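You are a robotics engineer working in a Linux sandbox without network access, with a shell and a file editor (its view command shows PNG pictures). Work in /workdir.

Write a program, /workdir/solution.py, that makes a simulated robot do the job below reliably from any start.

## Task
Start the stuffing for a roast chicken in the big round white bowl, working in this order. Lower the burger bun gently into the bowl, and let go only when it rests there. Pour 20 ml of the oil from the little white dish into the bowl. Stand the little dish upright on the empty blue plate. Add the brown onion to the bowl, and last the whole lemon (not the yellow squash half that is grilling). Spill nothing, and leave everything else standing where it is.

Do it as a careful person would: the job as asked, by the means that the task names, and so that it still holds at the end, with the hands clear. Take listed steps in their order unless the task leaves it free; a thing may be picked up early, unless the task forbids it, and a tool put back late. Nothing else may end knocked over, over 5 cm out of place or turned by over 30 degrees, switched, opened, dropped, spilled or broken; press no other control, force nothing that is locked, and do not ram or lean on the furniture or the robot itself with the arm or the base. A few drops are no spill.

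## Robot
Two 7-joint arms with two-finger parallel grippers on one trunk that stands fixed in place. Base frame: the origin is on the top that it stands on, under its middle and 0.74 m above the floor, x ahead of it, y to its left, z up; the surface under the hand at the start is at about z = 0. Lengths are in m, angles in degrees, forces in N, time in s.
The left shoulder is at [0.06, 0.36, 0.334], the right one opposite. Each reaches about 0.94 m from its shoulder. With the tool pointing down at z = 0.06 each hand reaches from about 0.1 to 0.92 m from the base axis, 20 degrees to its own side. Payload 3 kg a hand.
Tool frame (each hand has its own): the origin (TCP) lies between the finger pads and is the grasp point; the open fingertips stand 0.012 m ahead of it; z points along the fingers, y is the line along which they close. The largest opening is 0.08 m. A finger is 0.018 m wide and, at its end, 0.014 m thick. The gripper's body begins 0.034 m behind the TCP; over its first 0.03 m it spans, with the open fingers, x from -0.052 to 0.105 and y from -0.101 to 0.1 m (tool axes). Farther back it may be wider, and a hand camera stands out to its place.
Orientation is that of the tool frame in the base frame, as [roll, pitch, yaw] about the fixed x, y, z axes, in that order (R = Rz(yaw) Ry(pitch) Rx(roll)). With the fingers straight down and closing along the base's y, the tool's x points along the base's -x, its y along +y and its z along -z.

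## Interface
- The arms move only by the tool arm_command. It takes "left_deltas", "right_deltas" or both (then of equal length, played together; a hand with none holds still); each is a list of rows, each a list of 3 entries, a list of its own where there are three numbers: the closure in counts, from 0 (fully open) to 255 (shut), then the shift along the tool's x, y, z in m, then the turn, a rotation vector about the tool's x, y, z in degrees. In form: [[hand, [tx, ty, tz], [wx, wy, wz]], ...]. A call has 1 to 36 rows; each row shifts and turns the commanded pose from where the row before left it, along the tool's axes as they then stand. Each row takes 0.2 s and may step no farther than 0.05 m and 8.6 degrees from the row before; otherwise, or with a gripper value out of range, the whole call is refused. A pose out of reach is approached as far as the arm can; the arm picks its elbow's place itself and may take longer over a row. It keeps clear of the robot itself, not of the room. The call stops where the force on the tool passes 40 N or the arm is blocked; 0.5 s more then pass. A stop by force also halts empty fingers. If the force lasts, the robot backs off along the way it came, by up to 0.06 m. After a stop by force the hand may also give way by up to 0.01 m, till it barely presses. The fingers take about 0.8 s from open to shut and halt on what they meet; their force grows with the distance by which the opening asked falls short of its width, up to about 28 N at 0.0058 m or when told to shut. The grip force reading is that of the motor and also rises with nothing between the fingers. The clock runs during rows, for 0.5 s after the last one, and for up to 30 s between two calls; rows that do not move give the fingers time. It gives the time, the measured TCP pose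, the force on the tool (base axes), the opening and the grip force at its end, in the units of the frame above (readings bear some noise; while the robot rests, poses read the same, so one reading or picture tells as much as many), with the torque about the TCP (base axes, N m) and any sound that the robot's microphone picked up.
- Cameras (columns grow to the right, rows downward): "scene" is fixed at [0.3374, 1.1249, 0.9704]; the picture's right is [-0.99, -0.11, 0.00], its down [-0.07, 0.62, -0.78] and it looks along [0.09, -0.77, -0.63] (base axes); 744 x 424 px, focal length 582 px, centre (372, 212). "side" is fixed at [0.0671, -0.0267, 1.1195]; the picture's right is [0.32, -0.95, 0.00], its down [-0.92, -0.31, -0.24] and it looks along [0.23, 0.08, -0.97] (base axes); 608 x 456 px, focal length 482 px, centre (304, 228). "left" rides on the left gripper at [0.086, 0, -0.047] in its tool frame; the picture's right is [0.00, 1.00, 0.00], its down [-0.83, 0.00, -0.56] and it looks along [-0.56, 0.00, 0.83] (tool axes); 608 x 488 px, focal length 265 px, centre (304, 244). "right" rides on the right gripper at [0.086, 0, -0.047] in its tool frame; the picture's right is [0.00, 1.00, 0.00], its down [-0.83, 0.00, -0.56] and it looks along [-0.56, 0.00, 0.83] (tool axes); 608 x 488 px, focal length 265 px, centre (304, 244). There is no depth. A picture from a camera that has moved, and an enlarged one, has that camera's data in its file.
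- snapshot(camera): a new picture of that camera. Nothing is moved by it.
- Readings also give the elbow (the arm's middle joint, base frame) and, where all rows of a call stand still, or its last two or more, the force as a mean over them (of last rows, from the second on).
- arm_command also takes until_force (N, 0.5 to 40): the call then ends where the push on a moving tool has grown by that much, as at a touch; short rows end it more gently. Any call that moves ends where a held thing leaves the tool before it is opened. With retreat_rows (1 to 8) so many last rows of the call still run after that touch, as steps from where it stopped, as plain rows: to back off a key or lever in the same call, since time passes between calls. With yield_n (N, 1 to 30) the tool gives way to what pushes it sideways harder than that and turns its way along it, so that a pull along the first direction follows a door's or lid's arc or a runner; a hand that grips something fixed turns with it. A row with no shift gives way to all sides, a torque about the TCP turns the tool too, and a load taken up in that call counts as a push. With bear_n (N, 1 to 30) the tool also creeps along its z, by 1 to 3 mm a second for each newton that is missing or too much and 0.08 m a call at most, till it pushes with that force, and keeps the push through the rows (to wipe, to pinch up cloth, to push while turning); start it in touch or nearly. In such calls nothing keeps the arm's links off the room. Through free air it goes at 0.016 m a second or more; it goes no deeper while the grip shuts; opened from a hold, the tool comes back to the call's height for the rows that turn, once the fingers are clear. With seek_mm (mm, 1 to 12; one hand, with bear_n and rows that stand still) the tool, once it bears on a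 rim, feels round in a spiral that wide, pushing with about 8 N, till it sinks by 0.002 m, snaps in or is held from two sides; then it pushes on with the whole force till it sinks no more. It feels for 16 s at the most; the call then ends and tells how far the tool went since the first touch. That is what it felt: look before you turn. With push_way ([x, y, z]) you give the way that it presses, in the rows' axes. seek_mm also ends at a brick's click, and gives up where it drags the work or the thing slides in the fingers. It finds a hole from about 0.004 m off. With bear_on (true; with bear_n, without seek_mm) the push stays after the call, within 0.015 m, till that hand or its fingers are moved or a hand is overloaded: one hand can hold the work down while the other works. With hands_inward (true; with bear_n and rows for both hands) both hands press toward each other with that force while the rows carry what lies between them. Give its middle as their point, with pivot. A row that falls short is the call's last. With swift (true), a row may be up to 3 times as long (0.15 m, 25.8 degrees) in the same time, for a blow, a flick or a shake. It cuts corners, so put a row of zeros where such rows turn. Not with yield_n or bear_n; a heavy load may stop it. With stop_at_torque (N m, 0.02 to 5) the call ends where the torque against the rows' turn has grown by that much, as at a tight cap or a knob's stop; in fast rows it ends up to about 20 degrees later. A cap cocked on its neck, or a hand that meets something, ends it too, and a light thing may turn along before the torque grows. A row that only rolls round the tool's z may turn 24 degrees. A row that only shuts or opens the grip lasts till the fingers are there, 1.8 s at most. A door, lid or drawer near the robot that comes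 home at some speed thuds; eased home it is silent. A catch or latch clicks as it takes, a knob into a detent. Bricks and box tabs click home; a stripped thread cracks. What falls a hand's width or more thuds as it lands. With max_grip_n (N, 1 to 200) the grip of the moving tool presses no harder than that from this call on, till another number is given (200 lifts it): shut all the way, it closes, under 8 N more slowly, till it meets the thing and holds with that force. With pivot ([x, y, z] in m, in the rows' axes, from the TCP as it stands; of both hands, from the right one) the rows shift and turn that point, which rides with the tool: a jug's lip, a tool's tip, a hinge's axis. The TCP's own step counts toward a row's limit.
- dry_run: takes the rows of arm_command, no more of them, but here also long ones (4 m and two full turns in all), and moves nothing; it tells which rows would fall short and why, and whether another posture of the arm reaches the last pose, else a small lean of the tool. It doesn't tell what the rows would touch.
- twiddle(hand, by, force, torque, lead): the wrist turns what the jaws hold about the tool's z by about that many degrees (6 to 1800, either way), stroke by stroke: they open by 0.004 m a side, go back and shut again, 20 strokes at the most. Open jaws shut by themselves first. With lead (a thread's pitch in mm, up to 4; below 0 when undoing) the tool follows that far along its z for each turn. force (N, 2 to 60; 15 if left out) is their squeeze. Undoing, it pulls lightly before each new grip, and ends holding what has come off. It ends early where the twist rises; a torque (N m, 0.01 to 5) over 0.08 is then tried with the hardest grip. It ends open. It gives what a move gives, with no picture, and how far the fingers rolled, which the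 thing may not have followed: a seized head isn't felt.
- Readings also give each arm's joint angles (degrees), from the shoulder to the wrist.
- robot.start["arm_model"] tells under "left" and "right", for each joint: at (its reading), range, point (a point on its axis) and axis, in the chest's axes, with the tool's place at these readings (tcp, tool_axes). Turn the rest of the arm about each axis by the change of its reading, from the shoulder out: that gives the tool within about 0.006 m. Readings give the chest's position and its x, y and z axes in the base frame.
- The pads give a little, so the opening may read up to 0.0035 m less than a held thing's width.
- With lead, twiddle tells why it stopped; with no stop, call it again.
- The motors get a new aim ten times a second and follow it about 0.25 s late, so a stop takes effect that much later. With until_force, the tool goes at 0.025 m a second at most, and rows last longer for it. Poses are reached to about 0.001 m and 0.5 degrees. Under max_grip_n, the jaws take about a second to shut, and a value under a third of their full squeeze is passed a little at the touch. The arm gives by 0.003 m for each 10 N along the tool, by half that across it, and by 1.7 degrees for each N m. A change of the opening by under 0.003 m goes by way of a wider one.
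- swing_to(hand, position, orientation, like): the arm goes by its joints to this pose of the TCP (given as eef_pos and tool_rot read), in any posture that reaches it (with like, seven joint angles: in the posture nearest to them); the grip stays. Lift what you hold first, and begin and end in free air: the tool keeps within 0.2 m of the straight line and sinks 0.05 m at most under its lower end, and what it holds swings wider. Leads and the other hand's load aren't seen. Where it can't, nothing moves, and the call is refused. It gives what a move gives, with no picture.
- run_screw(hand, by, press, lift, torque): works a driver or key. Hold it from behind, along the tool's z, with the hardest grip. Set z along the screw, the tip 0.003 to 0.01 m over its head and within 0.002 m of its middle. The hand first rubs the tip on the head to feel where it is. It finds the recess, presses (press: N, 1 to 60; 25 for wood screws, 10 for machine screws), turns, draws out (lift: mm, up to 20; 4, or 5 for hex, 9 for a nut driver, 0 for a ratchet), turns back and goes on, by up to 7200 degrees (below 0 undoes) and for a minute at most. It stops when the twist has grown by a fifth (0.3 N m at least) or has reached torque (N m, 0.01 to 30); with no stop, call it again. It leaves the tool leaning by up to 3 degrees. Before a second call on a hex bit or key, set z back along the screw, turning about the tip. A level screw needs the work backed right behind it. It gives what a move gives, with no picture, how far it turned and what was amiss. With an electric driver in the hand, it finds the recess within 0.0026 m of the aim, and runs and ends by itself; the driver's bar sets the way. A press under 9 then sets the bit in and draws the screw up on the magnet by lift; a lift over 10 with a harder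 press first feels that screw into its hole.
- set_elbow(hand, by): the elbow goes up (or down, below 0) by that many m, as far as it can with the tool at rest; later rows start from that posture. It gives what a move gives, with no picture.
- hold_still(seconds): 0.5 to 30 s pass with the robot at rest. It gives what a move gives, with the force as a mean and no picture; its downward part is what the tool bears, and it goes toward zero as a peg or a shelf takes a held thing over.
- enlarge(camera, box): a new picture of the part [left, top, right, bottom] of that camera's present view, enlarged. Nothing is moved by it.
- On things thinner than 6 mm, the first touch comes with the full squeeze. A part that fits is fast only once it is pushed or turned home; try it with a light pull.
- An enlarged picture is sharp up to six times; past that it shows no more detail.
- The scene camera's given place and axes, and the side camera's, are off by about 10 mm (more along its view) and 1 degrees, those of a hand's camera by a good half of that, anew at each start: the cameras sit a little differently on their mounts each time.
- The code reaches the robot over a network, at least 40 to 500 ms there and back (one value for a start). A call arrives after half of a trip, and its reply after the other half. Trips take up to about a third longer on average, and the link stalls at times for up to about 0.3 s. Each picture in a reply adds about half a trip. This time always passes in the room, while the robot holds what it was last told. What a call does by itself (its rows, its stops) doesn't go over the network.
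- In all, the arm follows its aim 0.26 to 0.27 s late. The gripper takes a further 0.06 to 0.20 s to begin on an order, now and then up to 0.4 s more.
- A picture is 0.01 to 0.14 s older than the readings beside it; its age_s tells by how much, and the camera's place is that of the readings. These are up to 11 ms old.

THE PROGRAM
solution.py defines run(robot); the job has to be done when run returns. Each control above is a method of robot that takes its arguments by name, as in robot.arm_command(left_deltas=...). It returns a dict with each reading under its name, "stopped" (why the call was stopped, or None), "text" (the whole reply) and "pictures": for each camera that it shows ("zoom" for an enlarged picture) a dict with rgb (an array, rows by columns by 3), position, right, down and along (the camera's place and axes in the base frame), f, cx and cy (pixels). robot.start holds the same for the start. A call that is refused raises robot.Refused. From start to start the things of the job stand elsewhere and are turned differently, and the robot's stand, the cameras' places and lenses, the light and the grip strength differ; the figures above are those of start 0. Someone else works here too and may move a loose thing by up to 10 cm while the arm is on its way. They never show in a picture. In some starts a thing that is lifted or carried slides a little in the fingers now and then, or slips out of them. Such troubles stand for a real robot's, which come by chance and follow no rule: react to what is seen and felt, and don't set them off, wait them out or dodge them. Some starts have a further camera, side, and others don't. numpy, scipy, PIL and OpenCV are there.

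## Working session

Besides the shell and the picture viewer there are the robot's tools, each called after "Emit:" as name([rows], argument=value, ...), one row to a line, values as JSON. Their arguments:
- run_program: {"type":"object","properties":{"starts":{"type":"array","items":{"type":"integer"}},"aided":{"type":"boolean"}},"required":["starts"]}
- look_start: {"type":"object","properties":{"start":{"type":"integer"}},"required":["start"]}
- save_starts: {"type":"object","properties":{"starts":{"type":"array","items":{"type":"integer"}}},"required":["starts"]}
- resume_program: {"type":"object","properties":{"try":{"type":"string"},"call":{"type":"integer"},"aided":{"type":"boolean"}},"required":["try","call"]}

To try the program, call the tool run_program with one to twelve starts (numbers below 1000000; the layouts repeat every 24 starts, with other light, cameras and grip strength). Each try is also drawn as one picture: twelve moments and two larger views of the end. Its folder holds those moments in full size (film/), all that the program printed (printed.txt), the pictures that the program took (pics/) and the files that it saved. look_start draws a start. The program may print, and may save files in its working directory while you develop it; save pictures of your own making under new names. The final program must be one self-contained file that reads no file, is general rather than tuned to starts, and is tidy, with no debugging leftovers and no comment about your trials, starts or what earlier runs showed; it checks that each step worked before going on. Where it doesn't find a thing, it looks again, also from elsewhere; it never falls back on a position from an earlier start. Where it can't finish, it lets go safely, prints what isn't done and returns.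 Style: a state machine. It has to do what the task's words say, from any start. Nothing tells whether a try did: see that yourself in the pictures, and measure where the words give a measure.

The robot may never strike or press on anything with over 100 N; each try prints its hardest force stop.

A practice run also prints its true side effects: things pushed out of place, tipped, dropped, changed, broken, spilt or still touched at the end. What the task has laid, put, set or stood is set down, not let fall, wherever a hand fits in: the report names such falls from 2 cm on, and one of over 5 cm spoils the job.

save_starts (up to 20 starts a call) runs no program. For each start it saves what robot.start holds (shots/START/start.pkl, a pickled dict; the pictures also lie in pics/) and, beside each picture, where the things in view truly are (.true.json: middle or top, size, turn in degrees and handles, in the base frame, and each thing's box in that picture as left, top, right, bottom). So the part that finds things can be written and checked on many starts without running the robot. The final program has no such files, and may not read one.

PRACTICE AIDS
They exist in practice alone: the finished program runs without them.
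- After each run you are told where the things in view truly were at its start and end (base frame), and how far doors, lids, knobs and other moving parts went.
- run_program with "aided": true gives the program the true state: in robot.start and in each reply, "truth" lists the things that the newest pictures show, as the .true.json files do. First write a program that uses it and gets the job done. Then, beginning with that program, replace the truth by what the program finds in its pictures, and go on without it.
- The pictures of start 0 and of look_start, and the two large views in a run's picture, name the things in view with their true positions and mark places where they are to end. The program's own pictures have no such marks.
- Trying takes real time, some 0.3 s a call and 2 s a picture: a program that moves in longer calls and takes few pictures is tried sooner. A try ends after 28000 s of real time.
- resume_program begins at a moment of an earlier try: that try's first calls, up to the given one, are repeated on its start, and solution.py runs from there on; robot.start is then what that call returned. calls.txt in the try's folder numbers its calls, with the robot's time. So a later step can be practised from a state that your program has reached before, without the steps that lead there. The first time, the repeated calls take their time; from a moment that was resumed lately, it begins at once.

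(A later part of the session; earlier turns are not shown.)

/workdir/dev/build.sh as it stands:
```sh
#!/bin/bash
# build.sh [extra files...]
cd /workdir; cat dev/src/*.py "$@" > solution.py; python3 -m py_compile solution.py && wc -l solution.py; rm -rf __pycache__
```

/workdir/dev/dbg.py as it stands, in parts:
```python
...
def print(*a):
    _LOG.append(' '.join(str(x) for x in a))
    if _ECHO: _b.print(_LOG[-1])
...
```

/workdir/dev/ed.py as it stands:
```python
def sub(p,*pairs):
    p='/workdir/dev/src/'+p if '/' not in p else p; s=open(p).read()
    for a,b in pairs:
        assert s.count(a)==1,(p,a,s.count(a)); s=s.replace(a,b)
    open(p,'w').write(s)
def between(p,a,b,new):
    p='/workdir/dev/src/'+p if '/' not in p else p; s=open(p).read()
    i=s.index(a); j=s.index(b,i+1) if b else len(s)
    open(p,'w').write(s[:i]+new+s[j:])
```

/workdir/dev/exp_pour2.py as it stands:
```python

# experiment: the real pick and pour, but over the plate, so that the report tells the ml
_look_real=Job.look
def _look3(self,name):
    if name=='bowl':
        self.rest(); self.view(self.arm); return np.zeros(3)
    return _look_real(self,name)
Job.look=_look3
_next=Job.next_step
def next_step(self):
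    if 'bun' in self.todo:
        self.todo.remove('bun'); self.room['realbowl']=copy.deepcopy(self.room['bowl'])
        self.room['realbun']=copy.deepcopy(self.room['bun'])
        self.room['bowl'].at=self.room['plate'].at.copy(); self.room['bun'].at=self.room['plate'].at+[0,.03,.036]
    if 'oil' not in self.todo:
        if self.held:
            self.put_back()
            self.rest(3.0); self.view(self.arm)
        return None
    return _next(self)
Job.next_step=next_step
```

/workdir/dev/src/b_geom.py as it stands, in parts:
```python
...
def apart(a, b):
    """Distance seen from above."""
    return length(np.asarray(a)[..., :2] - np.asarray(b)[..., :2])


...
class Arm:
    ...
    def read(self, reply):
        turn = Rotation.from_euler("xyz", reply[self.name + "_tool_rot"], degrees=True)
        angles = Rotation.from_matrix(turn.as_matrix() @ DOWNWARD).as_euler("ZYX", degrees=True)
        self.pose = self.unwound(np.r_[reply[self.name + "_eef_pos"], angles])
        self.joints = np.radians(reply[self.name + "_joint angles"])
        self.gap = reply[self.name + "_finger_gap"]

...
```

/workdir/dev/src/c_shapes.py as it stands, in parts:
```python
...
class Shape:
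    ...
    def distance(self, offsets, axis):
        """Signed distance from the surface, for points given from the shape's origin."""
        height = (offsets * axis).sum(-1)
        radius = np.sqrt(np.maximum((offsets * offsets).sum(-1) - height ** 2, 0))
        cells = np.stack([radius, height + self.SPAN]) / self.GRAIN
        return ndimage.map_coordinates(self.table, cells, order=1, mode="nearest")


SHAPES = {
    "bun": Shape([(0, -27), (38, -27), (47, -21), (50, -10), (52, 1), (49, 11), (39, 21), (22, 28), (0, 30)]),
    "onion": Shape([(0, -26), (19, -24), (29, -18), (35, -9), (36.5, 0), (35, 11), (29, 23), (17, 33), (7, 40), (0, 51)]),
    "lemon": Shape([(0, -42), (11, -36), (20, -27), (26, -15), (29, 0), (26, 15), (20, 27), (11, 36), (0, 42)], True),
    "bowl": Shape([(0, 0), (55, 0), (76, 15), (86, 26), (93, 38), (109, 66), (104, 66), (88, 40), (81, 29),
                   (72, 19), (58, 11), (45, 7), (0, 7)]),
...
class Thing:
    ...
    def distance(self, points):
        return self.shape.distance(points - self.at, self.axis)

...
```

Emit:
run_program(starts=[17,18,19,20,21,22,23,3], aided=true)

```text
start 17: the program ran to its end; ended at 132 s after 59 calls; force stops 0; side effects: none; picture: runs/033_start17/film.png
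truly, at the start (base frame, m): burger bun middle [0.37, 0.028, 0.138]; white vegetable bowl middle [0.606, -0.328, 0.033], turned -82.0 degrees; white oil dish middle [0.34, -0.501, 0.015], turned 114.0 degrees; blue meat plate middle [0.63, 0.01, 0.013], turned -90.0 degrees; onion middle [0.227, 0.299, 0.039], turned -115.0 degrees; lemon middle [0.365, -0.278, 0.029]; yellow squash half middle [0.537, 0.28, 0.209], turned -90.0 degrees; barbecue sauce bottle flip lid middle [0.43, -0.64, 0.2], turned to -0.0 degrees (shut 0.0, open 150.0); barbecue sauce bottle middle [0.43, -0.64, 0.098], turned -10.0 degrees; drink can middle [0.37, 0.03, 0.058], turned -90.0 degrees; thick chicken breast middle [0.608, 0.385, 0.216]; lid middle [0.7, -0.63, 0.282], turned -70.0 degrees; dial middle [0.55, -0.63, 0.048], turned to 0.0 degrees (shut 0.0, open 355.0); salt shaker middle [0.63, -0.54, 0.044], turned -90.0 degrees; kitchen timer middle [0.55, -0.63, 0.017], turned -90.0 degrees; olive oil bottle middle [0.7, -0.63, 0.144], turned -70.0 degrees
truly, at the end (base frame, m): burger bun middle [0.37, 0.028, 0.138]; white vegetable bowl middle [0.606, -0.328, 0.033], turned -82.0 degrees; white oil dish middle [0.34, -0.505, 0.015], turned 125.0 degrees; blue meat plate middle [0.63, 0.01, 0.013], turned -90.0 degrees; onion middle [0.227, 0.299, 0.039], turned -115.0 degrees; lemon middle [0.365, -0.278, 0.029]; barbecue sauce bottle flip lid middle [0.43, -0.64, 0.2], turned to -0.0 degrees (shut 0.0, open 150.0); barbecue sauce bottle middle [0.43, -0.64, 0.098], turned -10.0 degrees; dial middle [0.55, -0.63, 0.048], turned to 0.0 degrees (shut 0.0, open 355.0); kitchen timer middle [0.55, -0.63, 0.017], turned -90.0 degrees; salt shaker middle [0.63, -0.54,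 0.044], turned -90.0 degrees; chicken strip middle [0.598, 0.508, 0.206]; flat chicken breast middle [0.616, 0.591, 0.21]; courgette piece middle [0.533, 0.661, 0.21], turned -96.0 degrees; cast iron grate middle [0.615, 0.482, 0.193], turned -85.0 degrees; thick chicken breast middle [0.608, 0.385, 0.216]
truly, parts that move: barbecue sauce bottle flip lid turns from 0 (shut) to 150 (open) degrees: -0 at the start, -0 to -0 on the way, -0 at the end; dial turns from 0 (shut) to 355 (open) degrees: 0 at the start, 0 to 0 on the way, 0 at the end
Not done: the dish is not on the plate; the onion is not in the bowl; the lemon is not in the bowl setbacks 0

start 18: the program ran to its end; ended at 140 s after 59 calls; force stops 0; side effects: none; picture: runs/033_start18/film.png
truly, at the start (base frame, m): burger bun middle [0.37, 0.128, 0.138]; white vegetable bowl middle [0.54, -0.161, 0.033], turned -93.0 degrees; white oil dish middle [0.345, -0.405, 0.015], turned -153.0 degrees; blue meat plate middle [0.63, 0.11, 0.013], turned -90.0 degrees; onion middle [0.25, 0.392, 0.039], turned 132.0 degrees; lemon middle [0.295, -0.25, 0.029]; yellow squash half middle [0.537, 0.38, 0.209], turned -90.0 degrees; thick chicken breast middle [0.608, 0.485, 0.216]; barbecue sauce bottle flip lid middle [0.43, -0.54, 0.2], turned to -0.0 degrees (shut 0.0, open 150.0); lid middle [0.7, -0.53, 0.282], turned -70.0 degrees; drink can middle [0.37, 0.13, 0.058], turned -90.0 degrees; salt shaker middle [0.63, -0.44, 0.044], turned -90.0 degrees; pepper mill middle [0.72, -0.45, 0.09], turned -90.0 degrees; barbecue sauce bottle middle [0.43, -0.54, 0.098], turned -10.0 degrees; olive oil bottle middle [0.7, -0.53, 0.144], turned -70.0 degrees; dial middle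 [0.55, -0.53, 0.048], turned to 0.0 degrees (shut 0.0, open 355.0)
truly, at the end (base frame, m): burger bun middle [0.37, 0.128, 0.138]; white vegetable bowl middle [0.54, -0.161, 0.033], turned -93.0 degrees; white oil dish middle [0.346, -0.405, 0.015], turned -157.0 degrees; blue meat plate middle [0.63, 0.11, 0.013], turned -90.0 degrees; onion middle [0.25, 0.392, 0.039], turned 132.0 degrees; lemon middle [0.295, -0.25, 0.029]; barbecue sauce bottle flip lid middle [0.43, -0.54, 0.2], turned to -0.0 degrees (shut 0.0, open 150.0); barbecue sauce bottle middle [0.43, -0.54, 0.098], turned -10.0 degrees; dial middle [0.55, -0.53, 0.048], turned to 0.0 degrees (shut 0.0, open 355.0); kitchen timer middle [0.55, -0.53, 0.017], turned -90.0 degrees; salt shaker middle [0.63, -0.44, 0.044], turned -90.0 degrees; thick chicken breast middle [0.608, 0.485, 0.216]; chicken strip middle [0.598, 0.608, 0.206]; yellow squash half middle [0.537, 0.38, 0.209], turned -90.0 degrees; cast iron grate middle [0.615, 0.582, 0.193], turned -85.0 degrees; olive oil bottle middle [0.7, -0.53, 0.144], turned -70.0 degrees
truly, parts that move: barbecue sauce bottle flip lid turns from 0 (shut) to 150 (open) degrees: -0 at the start, -0 to -0 on the way, -0 at the end; dial turns from 0 (shut) to 355 (open) degrees: 0 at the start, 0 to 0 on the way, 0 at the end
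Not done: the dish is not on the plate; the onion is not in the bowl; the lemon is not in the bowl setbacks 0

start 19: the program ran to its end; ended at 129 s after 57 calls; force stops 0; side effects: none; picture: runs/033_start19/film.png
truly, at the start (base frame, m): burger bun middle [0.37, 0.028, 0.138]; white vegetable bowl middle [0.665, -0.313, 0.033], turned 159.0 degrees; white oil dish middle [0.436, -0.305, 0.015], turned -44.0 degrees; blue meat plate middle [0.63, 0.01, 0.013], turned -90.0 degrees; onion middle [0.231, 0.264, 0.039], turned 71.0 degrees; lemon middle [0.284, -0.256, 0.029]; yellow squash half middle [0.537, 0.28, 0.209], turned -90.0 degrees; barbecue sauce bottle flip lid middle [0.43, -0.64, 0.2], turned to -0.0 degrees (shut 0.0, open 150.0); thick chicken breast middle [0.608, 0.385, 0.216]; drink can middle [0.37, 0.03, 0.058], turned -90.0 degrees; lid middle [0.7, -0.63, 0.282], turned -70.0 degrees; barbecue sauce bottle middle [0.43, -0.64, 0.098], turned -10.0 degrees; salt shaker middle [0.63, -0.54, 0.044], turned -90.0 degrees; cast iron grate middle [0.615, 0.482, 0.193], turned -85.0 degrees; dial middle [0.55, -0.63, 0.048], turned to 0.0 degrees (shut 0.0, open 355.0)
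truly, at the end (base frame, m): burger bun middle [0.37, 0.028, 0.138]; white vegetable bowl middle [0.665, -0.313, 0.033], turned 159.0 degrees; white oil dish middle [0.435, -0.305, 0.015], turned -44.0 degrees; blue meat plate middle [0.63, 0.01, 0.013], turned -90.0 degrees; onion middle [0.231, 0.264, 0.039], turned 71.0 degrees; lemon middle [0.284, -0.256, 0.029]; chicken strip middle [0.598, 0.508, 0.206]; flat chicken breast middle [0.616, 0.591, 0.21]; drink can middle [0.37, 0.03, 0.058], turned -90.0 degrees; courgette piece middle [0.533, 0.661, 0.21], turned -96.0 degrees; cast iron grate middle [0.615, 0.482, 0.193], turned -85.0 degrees; thick chicken breast middle [0.608, 0.385, 0.216]; courgette piece middle [0.589, 0.669, 0.212], turned -82.0 degrees; salt shaker middle [0.63, -0.54, 0.044], turned -90.0 degrees; courgette piece middle [0.658, 0.689, 0.21], turned -88.0 degrees; yellow squash half middle [0.537, 0.28, 0.209], turned -90.0 degrees
truly, parts that move: barbecue sauce bottle flip lid turns from 0 (shut) to 150 (open) degrees: -0 at the start, -0 to -0 on the way, -0 at the end; dial turns from 0 (shut) to 355 (open) degrees: 0 at the start, 0 to 0 on the way, 0 at the end
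Not done: the dish is not on the plate; the onion is not in the bowl; the lemon is not in the bowl setbacks 0

start 20: the program ran to its end; ended at 121 s after 57 calls; force stops 0; side effects: none; picture: runs/033_start20/film.png
truly, at the start (base frame, m): burger bun middle [0.32, 0.078, 0.138]; white vegetable bowl middle [0.518, -0.262, 0.033], turned -154.0 degrees; white oil dish middle [0.261, -0.28, 0.015], turned 117.0 degrees; blue meat plate middle [0.58, 0.06, 0.013], turned -90.0 degrees; onion middle [0.246, 0.271, 0.039], turned 19.0 degrees; lemon middle [0.299, -0.125, 0.029]; yellow squash half middle [0.487, 0.33, 0.209], turned -90.0 degrees; lid middle [0.65, -0.58, 0.282], turned -70.0 degrees; drink can middle [0.32, 0.08, 0.058], turned -90.0 degrees; barbecue sauce bottle flip lid middle [0.38, -0.59, 0.2], turned to -0.0 degrees (shut 0.0, open 150.0); salt shaker middle [0.58, -0.49, 0.044], turned -90.0 degrees; pepper mill middle [0.67, -0.5, 0.09], turned -90.0 degrees; thick chicken breast middle [0.558, 0.435, 0.216]; olive oil bottle middle [0.65, -0.58, 0.144], turned -70.0 degrees; barbecue sauce bottle middle [0.38, -0.59, 0.098], turned -10.0 degrees; dial middle [0.5, -0.58, 0.048], turned to 0.0 degrees (shut 0.0, open 355.0)
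truly, at the end (base frame, m): burger bun middle [0.32, 0.078, 0.138]; white vegetable bowl middle [0.518, -0.262, 0.033], turned -154.0 degrees; white oil dish middle [0.261, -0.281, 0.015], turned 118.0 degrees; blue meat plate middle [0.58, 0.06, 0.013], turned -90.0 degrees; onion middle [0.246, 0.271, 0.039], turned 19.0 degrees; lemon middle [0.299, -0.125, 0.029]; lid middle [0.65, -0.58, 0.282], turned -70.0 degrees; barbecue sauce bottle flip lid middle [0.38, -0.59, 0.2], turned to -0.0 degrees (shut 0.0, open 150.0); drink can middle [0.32, 0.08, 0.058], turned -90.0 degrees; barbecue sauce bottle middle [0.38, -0.59, 0.098], turned -10.0 degrees; olive oil bottle middle [0.65, -0.58, 0.144], turned -70.0 degrees; salt shaker middle [0.58, -0.49, 0.044], turned -90.0 degrees; dial middle [0.5, -0.58, 0.048], turned to 0.0 degrees (shut 0.0, open 355.0)
truly, parts that move: barbecue sauce bottle flip lid turns from 0 (shut) to 150 (open) degrees: -0 at the start, -0 to -0 on the way, -0 at the end; dial turns from 0 (shut) to 355 (open) degrees: 0 at the start, 0 to 0 on the way, 0 at the end
Not done: the dish is not on the plate; the onion is not in the bowl; the lemon is not in the bowl setbacks 0

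start 21: the program ran to its end; ended at 117 s after 59 calls; force stops 0; side effects: none; picture: runs/033_start21/film.png
truly, at the start (base frame, m): burger bun middle [0.32, 0.178, 0.138]; white vegetable bowl middle [0.58, -0.1, 0.033], turned -90.0 degrees; white oil dish middle [0.437, -0.281, 0.015], turned -149.0 degrees; blue meat plate middle [0.58, 0.16, 0.013], turned -90.0 degrees; onion middle [0.214, 0.354, 0.039], turned 164.0 degrees; lemon middle [0.284, -0.21, 0.029]; yellow squash half middle [0.487, 0.43, 0.209], turned -90.0 degrees; lid middle [0.65, -0.48, 0.282], turned -70.0 degrees; thick chicken breast middle [0.558, 0.535, 0.216]; pepper mill middle [0.67, -0.4, 0.09], turned -90.0 degrees; salt shaker middle [0.58, -0.39, 0.044], turned -90.0 degrees; olive oil bottle middle [0.65, -0.48, 0.144], turned -70.0 degrees; cast iron grate middle [0.565, 0.632, 0.193], turned -85.0 degrees; barbecue sauce bottle flip lid middle [0.38, -0.49, 0.2], turned to -0.0 degrees (shut 0.0, open 150.0); dial middle [0.5, -0.48, 0.048], turned to 0.0 degrees (shut 0.0, open 355.0); chicken strip middle [0.548, 0.658, 0.206]
truly, at the end (base frame, m): burger bun middle [0.32, 0.178, 0.138]; white vegetable bowl middle [0.58, -0.1, 0.033], turned -90.0 degrees; white oil dish middle [0.437, -0.284, 0.015], turned -150.0 degrees; blue meat plate middle [0.58, 0.16, 0.013], turned -90.0 degrees; onion middle [0.214, 0.354, 0.039], turned 164.0 degrees; lemon middle [0.284, -0.21, 0.029]; barbecue sauce bottle flip lid middle [0.38, -0.49, 0.2], turned to -0.0 degrees (shut 0.0, open 150.0); salt shaker middle [0.58, -0.39, 0.044], turned -90.0 degrees; barbecue sauce bottle middle [0.38, -0.49, 0.098], turned -10.0 degrees; dial middle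 [0.5, -0.48, 0.048], turned to 0.0 degrees (shut 0.0, open 355.0); thick chicken breast middle [0.558, 0.535, 0.216]; kitchen timer middle [0.5, -0.48, 0.017], turned -90.0 degrees; yellow squash half middle [0.487, 0.43, 0.209], turned -90.0 degrees; pepper mill middle [0.67, -0.4, 0.09], turned -90.0 degrees; chicken strip middle [0.548, 0.658, 0.206]; cast iron grate middle [0.565, 0.632, 0.193], turned -85.0 degrees
truly, parts that move: barbecue sauce bottle flip lid turns from 0 (shut) to 150 (open) degrees: -0 at the start, -0 to -0 on the way, -0 at the end; dial turns from 0 (shut) to 355 (open) degrees: 0 at the start, 0 to 0 on the way, 0 at the end
Not done: the dish is not on the plate; the onion is not in the bowl; the lemon is not in the bowl setbacks 0

start 22: the program ran to its end; ended at 132 s after 59 calls; force stops 0; side effects: none; picture: runs/033_start22/film.png
truly, at the start (base frame, m): burger bun middle [0.37, 0.028, 0.138]; white vegetable bowl middle [0.598, -0.267, 0.033], turned 100.0 degrees; white oil dish middle [0.237, -0.571, 0.015], turned -114.0 degrees; blue meat plate middle [0.63, 0.01, 0.013], turned -90.0 degrees; onion middle [0.242, 0.184, 0.039], turned -67.0 degrees; lemon middle [0.354, -0.277, 0.029]; barbecue sauce bottle flip lid middle [0.43, -0.64, 0.2], turned to -0.0 degrees (shut 0.0, open 150.0); yellow squash half middle [0.537, 0.28, 0.209], turned -90.0 degrees; barbecue sauce bottle middle [0.43, -0.64, 0.098], turned -10.0 degrees; lid middle [0.7, -0.63, 0.282], turned -70.0 degrees; dial middle [0.55, -0.63, 0.048], turned to 0.0 degrees (shut 0.0, open 355.0); salt shaker middle [0.63, -0.54, 0.044], turned -90.0 degrees; kitchen timer middle [0.55, -0.63, 0.017], turned -90.0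 degrees; olive oil bottle middle [0.7, -0.63, 0.144], turned -70.0 degrees; thick chicken breast middle [0.608, 0.385, 0.216]; drink can middle [0.37, 0.03, 0.058], turned -90.0 degrees
truly, at the end (base frame, m): burger bun middle [0.37, 0.028, 0.138]; white vegetable bowl middle [0.598, -0.267, 0.033], turned 100.0 degrees; white oil dish middle [0.237, -0.572, 0.015], turned -112.0 degrees; blue meat plate middle [0.63, 0.01, 0.013], turned -90.0 degrees; onion middle [0.242, 0.184, 0.039], turned -67.0 degrees; lemon middle [0.354, -0.277, 0.029]; barbecue sauce bottle flip lid middle [0.43, -0.64, 0.2], turned to -0.0 degrees (shut 0.0, open 150.0); barbecue sauce bottle middle [0.43, -0.64, 0.098], turned -10.0 degrees; dial middle [0.55, -0.63, 0.048], turned to 0.0 degrees (shut 0.0, open 355.0); kitchen timer middle [0.55, -0.63, 0.017], turned -90.0 degrees; cast iron grate middle [0.615, 0.482, 0.193], turned -85.0 degrees; thick chicken breast middle [0.608, 0.385, 0.216]; yellow squash half middle [0.537, 0.28, 0.209], turned -90.0 degrees; salt shaker middle [0.63, -0.54, 0.044], turned -90.0 degrees; gas grill middle [0.615, 0.482, 0.103], turned -85.0 degrees; olive oil bottle middle [0.7, -0.63, 0.144], turned -70.0 degrees
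truly, parts that move: barbecue sauce bottle flip lid turns from 0 (shut) to 150 (open) degrees: -0 at the start, -0 to -0 on the way, -0 at the end; dial turns from 0 (shut) to 355 (open) degrees: 0 at the start, 0 to 0 on the way, 0 at the end
Not done: the dish is not on the plate; the onion is not in the bowl; the lemon is not in the bowl setbacks 0

start 23: the program ran to its end; ended at 128 s after 59 calls; force stops 0; side effects: none; picture: runs/033_start23/film.png
truly, at the start (base frame, m): burger bun middle [0.37, 0.228, 0.138]; white vegetable bowl middle [0.694, -0.092, 0.033], turned -179.0 degrees; white oil dish middle [0.387, -0.255, 0.015], turned -159.0 degrees; blue meat plate middle [0.63, 0.21, 0.013], turned -90.0 degrees; onion middle [0.23, 0.323, 0.039], turned -106.0 degrees; lemon middle [0.433, -0.011, 0.029]; lid middle [0.7, -0.43, 0.282], turned -70.0 degrees; yellow squash half middle [0.537, 0.48, 0.209], turned -90.0 degrees; drink can middle [0.37, 0.23, 0.058], turned -90.0 degrees; pepper mill middle [0.72, -0.35, 0.09], turned -90.0 degrees; thick chicken breast middle [0.608, 0.585, 0.216]; olive oil bottle middle [0.7, -0.43, 0.144], turned -70.0 degrees; salt shaker middle [0.63, -0.34, 0.044], turned -90.0 degrees; barbecue sauce bottle flip lid middle [0.43, -0.44, 0.2], turned to -0.0 degrees (shut 0.0, open 150.0)
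truly, at the end (base frame, m): burger bun middle [0.37, 0.228, 0.138]; white vegetable bowl middle [0.694, -0.092, 0.033], turned -179.0 degrees; white oil dish middle [0.384, -0.255, 0.015], turned -163.0 degrees; blue meat plate middle [0.63, 0.21, 0.013], turned -90.0 degrees; onion middle [0.23, 0.323, 0.039], turned -106.0 degrees; lemon middle [0.433, -0.011, 0.029]; barbecue sauce bottle flip lid middle [0.43, -0.44, 0.2], turned to -0.0 degrees (shut 0.0, open 150.0); barbecue sauce bottle middle [0.43, -0.44, 0.098], turned -10.0 degrees; salt shaker middle [0.63, -0.34, 0.044], turned -90.0 degrees; dial middle [0.55, -0.43, 0.048], turned to 0.0 degrees (shut 0.0, open 355.0); kitchen timer middle [0.55, -0.43, 0.017], turned -90.0 degrees; pepper mill middle [0.72, -0.35, 0.09], turned -90.0 degrees; olive oil bottle middle [0.7, -0.43, 0.144], turned -70.0 degrees; lid middle [0.7, -0.43, 0.282], turned -70.0 degrees
truly, parts that move: barbecue sauce bottle flip lid turns from 0 (shut) to 150 (open) degrees: -0 at the start, -0 to -0 on the way, -0 at the end; dial turns from 0 (shut) to 355 (open) degrees: 0 at the start, 0 to 0 on the way, 0 at the end
Not done: the dish is not on the plate; the onion is not in the bowl; the lemon is not in the bowl setbacks 0

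start 3: the program ran to its end; ended at 128 s after 59 calls; force stops 0; side effects: none; picture: runs/033_start3/film.png
truly, at the start (base frame, m): burger bun middle [0.32, 0.178, 0.138]; white vegetable bowl middle [0.532, -0.129, 0.033], turned 9.0 degrees; white oil dish middle [0.274, -0.183, 0.015], turned 156.0 degrees; blue meat plate middle [0.58, 0.16, 0.013], turned -90.0 degrees; onion middle [0.257, 0.411, 0.039], turned -143.0 degrees; lemon middle [0.197, -0.06, 0.029]; yellow squash half middle [0.487, 0.43, 0.209], turned -90.0 degrees; thick chicken breast middle [0.558, 0.535, 0.216]; pepper mill middle [0.67, -0.4, 0.09], turned -90.0 degrees; short tongs middle [0.818, 0.254, 0.019], turned 175.0 degrees; cast iron grate middle [0.565, 0.632, 0.193], turned -85.0 degrees; olive oil bottle middle [0.65, -0.48, 0.144], turned -70.0 degrees; salt shaker middle [0.58, -0.39, 0.044], turned -90.0 degrees
truly, at the end (base frame, m): burger bun middle [0.32, 0.178, 0.138]; white vegetable bowl middle [0.532, -0.129, 0.033], turned 9.0 degrees; white oil dish middle [0.272, -0.183, 0.015], turned 164.0 degrees; blue meat plate middle [0.58, 0.16, 0.013], turned -90.0 degrees; onion middle [0.257, 0.411, 0.039], turned -143.0 degrees; lemon middle [0.197, -0.06, 0.029]; barbecue sauce bottle flip lid middle [0.38, -0.49, 0.2], turned to -0.0 degrees (shut 0.0, open 150.0); barbecue sauce bottle middle [0.38, -0.49, 0.098], turned -10.0 degrees; lid middle [0.65, -0.48, 0.282], turned -70.0 degrees; dial middle [0.5, -0.48, 0.048], turned to 0.0 degrees (shut 0.0, open 355.0); salt shaker middle [0.58, -0.39, 0.044], turned -90.0 degrees; kitchen timer middle [0.5, -0.48, 0.017], turned -90.0 degrees; drink can middle [0.32, 0.18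, 0.058], turned -90.0 degrees; pepper mill middle [0.67, -0.4, 0.09], turned -90.0 degrees; olive oil bottle middle [0.65, -0.48, 0.144], turned -70.0 degrees
truly, parts that move: barbecue sauce bottle flip lid turns from 0 (shut) to 150 (open) degrees: -0 at the start, -0 to -0 on the way, -0 at the end; dial turns from 0 (shut) to 355 (open) degrees: 0 at the start, 0 to 0 on the way, 0 at the end
Not done: the dish is not on the plate; the onion is not in the bowl; the lemon is not in the bowl setbacks 0
```

```bash
cd /workdir && python3 - <<'E'
exec(open('/workdir/dev/ed.py').read())
sub('/workdir/dev/exp_pour2.py',
("""        self.room['bowl'].at=self.room['plate'].at.copy(); self.room['bun'].at=self.room['plate'].at+[0,.03,.036]
""","""        P=np.array([[x,y,.02] for x in np.arange(.36,.6,.01) for y in np.arange(-.4,.15,.01)])
        d=np.min([apart(P,self.room[k].at)-SHAPES[k].radius for k in SHAPES]+[self.room['clutter'].distance(P)-.05],0)
        p=P[d.argmax()]*[1,1,0]; print('spot',p,d.max())
        self.room['bowl'].at=p+[0,.042,0]; self.room['bun'].at=p+[0,.07,.036]
"""))
E
dev/build.sh dev/dbg.py dev/exp_pour2.py
```

```text
1433 solution.py
```

Emit:
run_program(starts=[17,18,19,20,22,23], aided=true)

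```text
start 17: the program ran to its end; ended at 134 s after 59 calls; force stops 0; side effects: spilled 23 ml or g; something was spilt; picture: runs/034_start17/film.png
truly, at the start (base frame, m): burger bun middle [0.37, 0.028, 0.138]; white vegetable bowl middle [0.606, -0.328, 0.033], turned -82.0 degrees; white oil dish middle [0.34, -0.501, 0.015], turned 114.0 degrees; blue meat plate middle [0.63, 0.01, 0.013], turned -90.0 degrees; onion middle [0.227, 0.299, 0.039], turned -115.0 degrees; lemon middle [0.365, -0.278, 0.029]; yellow squash half middle [0.537, 0.28, 0.209], turned -90.0 degrees; barbecue sauce bottle flip lid middle [0.43, -0.64, 0.2], turned to -0.0 degrees (shut 0.0, open 150.0); barbecue sauce bottle middle [0.43, -0.64, 0.098], turned -10.0 degrees; drink can middle [0.37, 0.03, 0.058], turned -90.0 degrees; thick chicken breast middle [0.608, 0.385, 0.216]; lid middle [0.7, -0.63, 0.282], turned -70.0 degrees; dial middle [0.55, -0.63, 0.048], turned to 0.0 degrees (shut 0.0, open 355.0); salt shaker middle [0.63, -0.54, 0.044], turned -90.0 degrees; kitchen timer middle [0.55, -0.63, 0.017], turned -90.0 degrees; olive oil bottle middle [0.7, -0.63, 0.144], turned -70.0 degrees
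truly, at the end (base frame, m): burger bun middle [0.37, 0.028, 0.138]; white vegetable bowl middle [0.606, -0.328, 0.033], turned -82.0 degrees; white oil dish middle [0.34, -0.501, 0.015], turned 124.0 degrees; blue meat plate middle [0.63, 0.01, 0.013], turned -90.0 degrees; onion middle [0.227, 0.299, 0.039], turned -115.0 degrees; lemon middle [0.365, -0.278, 0.029]; barbecue sauce bottle flip lid middle [0.43, -0.64, 0.2], turned to -0.0 degrees (shut 0.0, open 150.0); barbecue sauce bottle middle [0.43, -0.64, 0.098], turned -10.0 degrees; dial middle [0.55, -0.63, 0.048], turned to 0.0 degrees (shut 0.0, open 355.0); kitchen timer middle [0.55, -0.63, 0.017], turned -90.0 degrees; chicken strip middle [0.598, 0.508, 0.206]; flat chicken breast middle [0.616, 0.591, 0.21]; courgette piece middle [0.533, 0.661, 0.21], turned -96.0 degrees; cast iron grate middle [0.615, 0.482, 0.193], turned -85.0 degrees; thick chicken breast middle [0.608, 0.385, 0.216]; courgette piece middle [0.589, 0.669, 0.212], turned -82.0 degrees
truly, parts that move: barbecue sauce bottle flip lid turns from 0 (shut) to 150 (open) degrees: -0 at the start, -0 to -0 on the way, -0 at the end; dial turns from 0 (shut) to 355 (open) degrees: 0 at the start, 0 to 0 on the way, 0 at the end
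Not done: the dish is not on the plate; the onion is not in the bowl; the lemon is not in the bowl setbacks 0

start 18: the program ran to its end; ended at 137 s after 59 calls; force stops 0; side effects: spilled 23 ml or g; something was spilt; picture: runs/034_start18/film.png
truly, at the start (base frame, m): burger bun middle [0.37, 0.128, 0.138]; white vegetable bowl middle [0.54, -0.161, 0.033], turned -93.0 degrees; white oil dish middle [0.345, -0.405, 0.015], turned -153.0 degrees; blue meat plate middle [0.63, 0.11, 0.013], turned -90.0 degrees; onion middle [0.25, 0.392, 0.039], turned 132.0 degrees; lemon middle [0.295, -0.25, 0.029]; yellow squash half middle [0.537, 0.38, 0.209], turned -90.0 degrees; thick chicken breast middle [0.608, 0.485, 0.216]; barbecue sauce bottle flip lid middle [0.43, -0.54, 0.2], turned to -0.0 degrees (shut 0.0, open 150.0); lid middle [0.7, -0.53, 0.282], turned -70.0 degrees; drink can middle [0.37, 0.13, 0.058], turned -90.0 degrees; salt shaker middle [0.63, -0.44, 0.044], turned -90.0 degrees; pepper mill middle [0.72, -0.45, 0.09], turned -90.0 degrees; barbecue sauce bottle middle [0.43, -0.54, 0.098], turned -10.0 degrees; olive oil bottle middle [0.7, -0.53, 0.144], turned -70.0 degrees; dial middle [0.55, -0.53, 0.048], turned to 0.0 degrees (shut 0.0, open 355.0)
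truly, at the end (base frame, m): burger bun middle [0.37, 0.128, 0.138]; white vegetable bowl middle [0.54, -0.161, 0.033], turned -93.0 degrees; white oil dish middle [0.344, -0.405, 0.015], turned -157.0 degrees; blue meat plate middle [0.63, 0.11, 0.013], turned -90.0 degrees; onion middle [0.25, 0.392, 0.039], turned 132.0 degrees; lemon middle [0.295, -0.25, 0.029]; barbecue sauce bottle flip lid middle [0.43, -0.54, 0.2], turned to -0.0 degrees (shut 0.0, open 150.0); barbecue sauce bottle middle [0.43, -0.54, 0.098], turned -10.0 degrees; dial middle [0.55, -0.53, 0.048], turned to 0.0 degrees (shut 0.0, open 355.0); kitchen timer middle [0.55, -0.53, 0.017], turned -90.0 degrees; salt shaker middle [0.63, -0.44, 0.044], turned -90.0 degrees; thick chicken breast middle [0.608, 0.485, 0.216]; chicken strip middle [0.598, 0.608, 0.206]; yellow squash half middle [0.537, 0.38, 0.209], turned -90.0 degrees; cast iron grate middle [0.615, 0.582, 0.193], turned -85.0 degrees; olive oil bottle middle [0.7, -0.53, 0.144], turned -70.0 degrees
truly, parts that move: barbecue sauce bottle flip lid turns from 0 (shut) to 150 (open) degrees: -0 at the start, -0 to -0 on the way, -0 at the end; dial turns from 0 (shut) to 355 (open) degrees: 0 at the start, 0 to 0 on the way, 0 at the end
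Not done: the dish is not on the plate; the onion is not in the bowl; the lemon is not in the bowl setbacks 0

start 19: the program ran to its end; ended at 134 s after 59 calls; force stops 0; side effects: spilled 21 ml or g; something was spilt; picture: runs/034_start19/film.png
truly, at the start (base frame, m): burger bun middle [0.37, 0.028, 0.138]; white vegetable bowl middle [0.665, -0.313, 0.033], turned 159.0 degrees; white oil dish middle [0.436, -0.305, 0.015], turned -44.0 degrees; blue meat plate middle [0.63, 0.01, 0.013], turned -90.0 degrees; onion middle [0.231, 0.264, 0.039], turned 71.0 degrees; lemon middle [0.284, -0.256, 0.029]; yellow squash half middle [0.537, 0.28, 0.209], turned -90.0 degrees; barbecue sauce bottle flip lid middle [0.43, -0.64, 0.2], turned to -0.0 degrees (shut 0.0, open 150.0); thick chicken breast middle [0.608, 0.385, 0.216]; drink can middle [0.37, 0.03, 0.058], turned -90.0 degrees; lid middle [0.7, -0.63, 0.282], turned -70.0 degrees; barbecue sauce bottle middle [0.43, -0.64, 0.098], turned -10.0 degrees; salt shaker middle [0.63, -0.54, 0.044], turned -90.0 degrees; cast iron grate middle [0.615, 0.482, 0.193], turned -85.0 degrees; dial middle [0.55, -0.63, 0.048], turned to 0.0 degrees (shut 0.0, open 355.0)
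truly, at the end (base frame, m): burger bun middle [0.37, 0.028, 0.138]; white vegetable bowl middle [0.665, -0.313, 0.033], turned 159.0 degrees; white oil dish middle [0.437, -0.303, 0.015], turned -44.0 degrees; blue meat plate middle [0.63, 0.01, 0.013], turned -90.0 degrees; onion middle [0.231, 0.264, 0.039], turned 71.0 degrees; lemon middle [0.284, -0.256, 0.029]; salt shaker middle [0.63, -0.54, 0.044], turned -90.0 degrees; barbecue sauce bottle middle [0.43, -0.64, 0.098], turned -10.0 degrees; chicken strip middle [0.598, 0.508, 0.206]; flat chicken breast middle [0.616, 0.591, 0.21]; courgette piece middle [0.533, 0.661, 0.21], turned -96.0 degrees; cast iron grate middle [0.615, 0.482, 0.193], turned -85.0 degrees; thick chicken breast middle [0.608, 0.385, 0.216]; courgette piece middle [0.589, 0.669, 0.212], turned -82.0 degrees; pepper mill middle [0.72, -0.55, 0.09], turned -90.0 degrees; courgette piece middle [0.658, 0.689, 0.21], turned -88.0 degrees
truly, parts that move: barbecue sauce bottle flip lid turns from 0 (shut) to 150 (open) degrees: -0 at the start, -0 to -0 on the way, -0 at the end; dial turns from 0 (shut) to 355 (open) degrees: 0 at the start, 0 to 0 on the way, 0 at the end
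Not done: the dish is not on the plate; the onion is not in the bowl; the lemon is not in the bowl setbacks 0

start 20: the program ran to its end; ended at 115 s after 57 calls; force stops 0; side effects: spilled 20 ml or g; something was spilt; picture: runs/034_start20/film.png
truly, at the start (base frame, m): burger bun middle [0.32, 0.078, 0.138]; white vegetable bowl middle [0.518, -0.262, 0.033], turned -154.0 degrees; white oil dish middle [0.261, -0.28, 0.015], turned 117.0 degrees; blue meat plate middle [0.58, 0.06, 0.013], turned -90.0 degrees; onion middle [0.246, 0.271, 0.039], turned 19.0 degrees; lemon middle [0.299, -0.125, 0.029]; yellow squash half middle [0.487, 0.33, 0.209], turned -90.0 degrees; lid middle [0.65, -0.58, 0.282], turned -70.0 degrees; drink can middle [0.32, 0.08, 0.058], turned -90.0 degrees; barbecue sauce bottle flip lid middle [0.38, -0.59, 0.2], turned to -0.0 degrees (shut 0.0, open 150.0); salt shaker middle [0.58, -0.49, 0.044], turned -90.0 degrees; pepper mill middle [0.67, -0.5, 0.09], turned -90.0 degrees; thick chicken breast middle [0.558, 0.435, 0.216]; olive oil bottle middle [0.65, -0.58, 0.144], turned -70.0 degrees; barbecue sauce bottle middle [0.38, -0.59, 0.098], turned -10.0 degrees; dial middle [0.5, -0.58, 0.048], turned to 0.0 degrees (shut 0.0, open 355.0)
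truly, at the end (base frame, m): burger bun middle [0.32, 0.078, 0.138]; white vegetable bowl middle [0.518, -0.262, 0.033], turned -154.0 degrees; white oil dish middle [0.262, -0.282, 0.015], turned 117.0 degrees; blue meat plate middle [0.58, 0.06, 0.013], turned -90.0 degrees; onion middle [0.246, 0.271, 0.039], turned 19.0 degrees; lemon middle [0.299, -0.125, 0.029]; lid middle [0.65, -0.58, 0.282], turned -70.0 degrees; barbecue sauce bottle flip lid middle [0.38, -0.59, 0.2], turned to -0.0 degrees (shut 0.0, open 150.0); drink can middle [0.32, 0.08, 0.058], turned -90.0 degrees; barbecue sauce bottle middle [0.38, -0.59, 0.098], turned -10.0 degrees; olive oil bottle middle [0.65, -0.58, 0.144], turned -70.0 degrees; salt shaker middle [0.58, -0.49, 0.044], turned -90.0 degrees; dial middle [0.5, -0.58, 0.048], turned to 0.0 degrees (shut 0.0, open 355.0)
truly, parts that move: barbecue sauce bottle flip lid turns from 0 (shut) to 150 (open) degrees: -0 at the start, -0 to -0 on the way, -0 at the end; dial turns from 0 (shut) to 355 (open) degrees: 0 at the start, 0 to 0 on the way, 0 at the end
Not done: the dish is not on the plate; the onion is not in the bowl; the lemon is not in the bowl setbacks 0

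start 22: the program ran to its end; ended at 127 s after 59 calls; force stops 0; side effects: spilled 21 ml or g; something was spilt; picture: runs/034_start22/film.png
truly, at the start (base frame, m): burger bun middle [0.37, 0.028, 0.138]; white vegetable bowl middle [0.598, -0.267, 0.033], turned 100.0 degrees; white oil dish middle [0.237, -0.571, 0.015], turned -114.0 degrees; blue meat plate middle [0.63, 0.01, 0.013], turned -90.0 degrees; onion middle [0.242, 0.184, 0.039], turned -67.0 degrees; lemon middle [0.354, -0.277, 0.029]; barbecue sauce bottle flip lid middle [0.43, -0.64, 0.2], turned to -0.0 degrees (shut 0.0, open 150.0); yellow squash half middle [0.537, 0.28, 0.209], turned -90.0 degrees; barbecue sauce bottle middle [0.43, -0.64, 0.098], turned -10.0 degrees; lid middle [0.7, -0.63, 0.282], turned -70.0 degrees; dial middle [0.55, -0.63, 0.048], turned to 0.0 degrees (shut 0.0, open 355.0); salt shaker middle [0.63, -0.54, 0.044], turned -90.0 degrees; kitchen timer middle [0.55, -0.63, 0.017], turned -90.0 degrees; olive oil bottle middle [0.7, -0.63, 0.144], turned -70.0 degrees; thick chicken breast middle [0.608, 0.385, 0.216]; drink can middle [0.37, 0.03, 0.058], turned -90.0 degrees
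truly, at the end (base frame, m): burger bun middle [0.37, 0.028, 0.138]; white vegetable bowl middle [0.598, -0.267, 0.033], turned 100.0 degrees; white oil dish middle [0.238, -0.571, 0.015], turned -113.0 degrees; blue meat plate middle [0.63, 0.01, 0.013], turned -90.0 degrees; onion middle [0.242, 0.184, 0.039], turned -67.0 degrees; lemon middle [0.354, -0.277, 0.029]; barbecue sauce bottle flip lid middle [0.43, -0.64, 0.2], turned to -0.0 degrees (shut 0.0, open 150.0); barbecue sauce bottle middle [0.43, -0.64, 0.098], turned -10.0 degrees; dial middle [0.55, -0.63, 0.048], turned to 0.0 degrees (shut 0.0, open 355.0); kitchen timer middle [0.55, -0.63, 0.017], turned -90.0 degrees; cast iron grate middle [0.615, 0.482, 0.193], turned -85.0 degrees; thick chicken breast middle [0.608, 0.385, 0.216]; yellow squash half middle [0.537, 0.28, 0.209], turned -90.0 degrees; gas grill middle [0.615, 0.482, 0.103], turned -85.0 degrees; salt shaker middle [0.63, -0.54, 0.044], turned -90.0 degrees; olive oil bottle middle [0.7, -0.63, 0.144], turned -70.0 degrees
truly, parts that move: barbecue sauce bottle flip lid turns from 0 (shut) to 150 (open) degrees: -0 at the start, -0 to -0 on the way, -0 at the end; dial turns from 0 (shut) to 355 (open) degrees: 0 at the start, 0 to 0 on the way, 0 at the end
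Not done: the dish is not on the plate; the onion is not in the bowl; the lemon is not in the bowl setbacks 0

start 23: the program ran to its end; ended at 132 s after 59 calls; force stops 0; side effects: spilled 21 ml or g; something was spilt; picture: runs/034_start23/film.png
truly, at the start (base frame, m): burger bun middle [0.37, 0.228, 0.138]; white vegetable bowl middle [0.694, -0.092, 0.033], turned -179.0 degrees; white oil dish middle [0.387, -0.255, 0.015], turned -159.0 degrees; blue meat plate middle [0.63, 0.21, 0.013], turned -90.0 degrees; onion middle [0.23, 0.323, 0.039], turned -106.0 degrees; lemon middle [0.433, -0.011, 0.029]; lid middle [0.7, -0.43, 0.282], turned -70.0 degrees; yellow squash half middle [0.537, 0.48, 0.209], turned -90.0 degrees; drink can middle [0.37, 0.23, 0.058], turned -90.0 degrees; pepper mill middle [0.72, -0.35, 0.09], turned -90.0 degrees; thick chicken breast middle [0.608, 0.585, 0.216]; olive oil bottle middle [0.7, -0.43, 0.144], turned -70.0 degrees; salt shaker middle [0.63, -0.34, 0.044], turned -90.0 degrees; barbecue sauce bottle flip lid middle [0.43, -0.44, 0.2], turned to -0.0 degrees (shut 0.0, open 150.0)
truly, at the end (base frame, m): burger bun middle [0.37, 0.228, 0.138]; white vegetable bowl middle [0.694, -0.092, 0.033], turned -179.0 degrees; white oil dish middle [0.388, -0.255, 0.015], turned -160.0 degrees; blue meat plate middle [0.63, 0.21, 0.013], turned -90.0 degrees; onion middle [0.23, 0.323, 0.039], turned -106.0 degrees; lemon middle [0.433, -0.011, 0.029]; barbecue sauce bottle flip lid middle [0.43, -0.44, 0.2], turned to -0.0 degrees (shut 0.0, open 150.0); barbecue sauce bottle middle [0.43, -0.44, 0.098], turned -10.0 degrees; dial middle [0.55, -0.43, 0.048], turned to 0.0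 degrees (shut 0.0, open 355.0); kitchen timer middle [0.55, -0.43, 0.017], turned -90.0 degrees; salt shaker middle [0.63, -0.34, 0.044], turned -90.0 degrees; lid middle [0.7, -0.43, 0.282], turned -70.0 degrees; olive oil bottle middle [0.7, -0.43, 0.144], turned -70.0 degrees; pepper mill middle [0.72, -0.35, 0.09], turned -90.0 degrees
truly, parts that move: barbecue sauce bottle flip lid turns from 0 (shut) to 150 (open) degrees: -0 at the start, -0 to -0 on the way, -0 at the end; dial turns from 0 (shut) to 355 (open) degrees: 0 at the start, 0 to 0 on the way, 0 at the end
Not done: the dish is not on the plate; the onion is not in the bowl; the lemon is not in the bowl setbacks 0
```

```bash
cd /workdir; for s in 17 18 19 20 22 23; do echo "## $s"; grep -h "watch\|truth dish.*tilt [23][0-9]" runs/034_start$s/log.txt;  grep -h -A1 "watch" runs/034_start$s/log.txt | grep -o "gap [0-9.]*" | head -1; done; sed -n '/== pour/,/== put_back/p' runs/034_start17/log.txt
```

```text
## 17
   watch #36 true(0,35,25) tilt 0 held(0,36,25) tilt 0.3 oil [35.8]
   watch #41 true(-2,35,31) tilt 3 held(-2,35,30) tilt 3.4 oil [36.2]
   watch #44 true(-1,35,30) tilt 3 held(-3,36,30) tilt 3.9 oil [0.]
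      truth dish (449,-94,102)->(448,-95,109) tilt 35 inhand(-1,34,30)
   watch #50 true(-2,35,30) tilt 2 held(-3,36,30) tilt 0.2 oil [13.]
gap 3.1
## 18
   watch #36 true(-1,-34,26) tilt 0 held(-1,-34,26) tilt 0.3 oil [35.]
   watch #41 true(-1,-34,29) tilt 2 held(-1,-34,26) tilt 0.3 oil [33.9]
   watch #44 true(-1,-34,29) tilt 2 held(-1,-34,26) tilt 0.1 oil [34.3]
      truth dish (320,4,99)->(319,4,106) tilt 34 inhand(0,-34,30)
   watch #50 true(0,-34,29) tilt 2 held(-1,-34,26) tilt 0.4 oil [13.]
gap 3.3
## 19
   watch #36 true(0,34,25) tilt 0 held(-1,35,25) tilt 0.1 oil [37.]
   watch #41 true(-1,34,25) tilt 0 held(-1,35,25) tilt 0.3 oil [36.6]
   watch #44 true(-1,34,25) tilt 0 held(-1,35,25) tilt 0.1 oil [35.4]
      truth dish (448,-94,104)->(447,-95,110) tilt 32 inhand(0,35,25)
   watch #50 true(0,35,25) tilt 0 held(-1,35,25) tilt 0.6 oil [15.7]
gap 5.1
## 20
   watch #36 true(-1,33,25) tilt 0 held(0,35,25) tilt 0.2 oil [31.1]
   watch #40 true(-1,34,24) tilt 0 held(0,35,25) tilt 0.1 oil [34.3]
   watch #43 true(-1,33,24) tilt 1 held(0,35,25) tilt 0.4 oil [34.3]
      truth dish (341,-351,103)->(342,-351,109) tilt 32 inhand(0,34,25)
   watch #49 true(-1,33,25) tilt 0 held(0,35,25) tilt 0.2 oil [17.1]
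gap 4.0
## 22
   watch #36 true(0,34,25) tilt 0 held(0,35,25) tilt 0.1 oil [34.6]
   watch #41 true(-1,34,25) tilt 0 held(0,35,25) tilt 0.2 oil [37.]
   watch #44 true(0,34,25) tilt 0 held(0,35,25) tilt 0.2 oil []
      truth dish (434,-100,103)->(434,-101,110) tilt 32 inhand(0,34,25)
   watch #50 true(0,34,25) tilt 0 held(0,35,25) tilt 0.2 oil [16.4]
gap 4.1
## 23
   watch #36 true(1,34,25) tilt 0 held(0,35,25) tilt 0.0 oil [34.6]
   watch #41 true(0,33,24) tilt 0 held(0,35,25) tilt 0.3 oil [35.4]
   watch #44 true(-1,34,25) tilt 0 held(0,35,25) tilt 0.3 oil [35.4]
      truth dish (479,-86,104)->(478,-87,110) tilt 32 inhand(0,35,25)
   watch #50 true(-1,34,25) tilt 0 held(0,35,25) tilt 0.3 oil [15.4]
gap 4.7
== pour #36 t=61 todo=['oil']
   plan right best 0.21 took 0.21 end (461,-70,139) (150,0,-13)
    #38 70s arm_ r (492,-234,231) gap 3.1/7.9 F[0.6, 0.7, -0.4] J(11,0,5,132,2,64,-84)  
      truth dish (341,-502,95)->(451,-239,211) tilt 3 inhand(-2,34,30)
    #39 74s arm_ r (466,-63,190) gap 3.1/8.7 F[-0.3, -0.5, -1.4] J(22,12,16,124,-10,60,-105)  
      truth dish (451,-239,211)->(444,-97,170) tilt 3 inhand(-2,34,31)
    #40 75s hold r (466,-63,190) gap 3.1/8.8 F[0.31, 0.02, -1.18] J(22,12,16,124,-10,60,-105)  
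   watch #41 true(-2,35,31) tilt 3 held(-2,35,30) tilt 3.4 oil [36.2]
    #42 78s arm_ r (466,-61,110) gap 3.1/8.2 F[-0.4, -0.4, -1.1] J(23,21,15,125,-15,50,-101)  
      truth dish (444,-97,170)->(444,-96,90) tilt 3 inhand(-1,34,30)
    #43 79s hold r (466,-61,110) gap 3.1/8.8 F[-0.21, -0.21, -1.23] J(23,21,15,125,-15,50,-101)  
   watch #44 true(-1,35,30) tilt 3 held(-3,36,30) tilt 3.9 oil [0.]
    #45 83s arm_ r (464,-65,134) gap 3.1/8.5 F[0.6, -0.8, -1.2] J(19,11,16,140,-13,26,-104)  
      truth dish (444,-96,90)->(449,-94,102) tilt 19 inhand(-1,34,30)
    #46 87s arm_ r (458,-74,148) gap 3.1/8.1 F[0.1, -0.8, -0.7] J(9,7,27,150,9,5,-125)  
      truth dish (449,-94,102)->(448,-95,109) tilt 35 inhand(-1,34,30)
    #47 100s hold r (458,-74,149) gap 3.1/8.2 F[-0.07, -0.04, -0.97] J(9,7,27,150,10,5,-125)  
    #48 104s arm_ r (467,-60,116) gap 3.1/8.2 F[0.1, 0.3, -1.1] J(24,19,15,127,-18,48,-98)  
      truth dish (448,-95,109)->(447,-96,95) tilt 2 inhand(-1,35,30)
    #49 106s hold r (467,-60,116) gap 3.1/8.4 F[0.1, -0.21, -0.8] J(24,19,15,127,-18,48,-98)  
   watch #50 true(-2,35,30) tilt 2 held(-3,36,30) tilt 0.2 oil [13.]
== put_back #50 t=106 todo=['dish']
```

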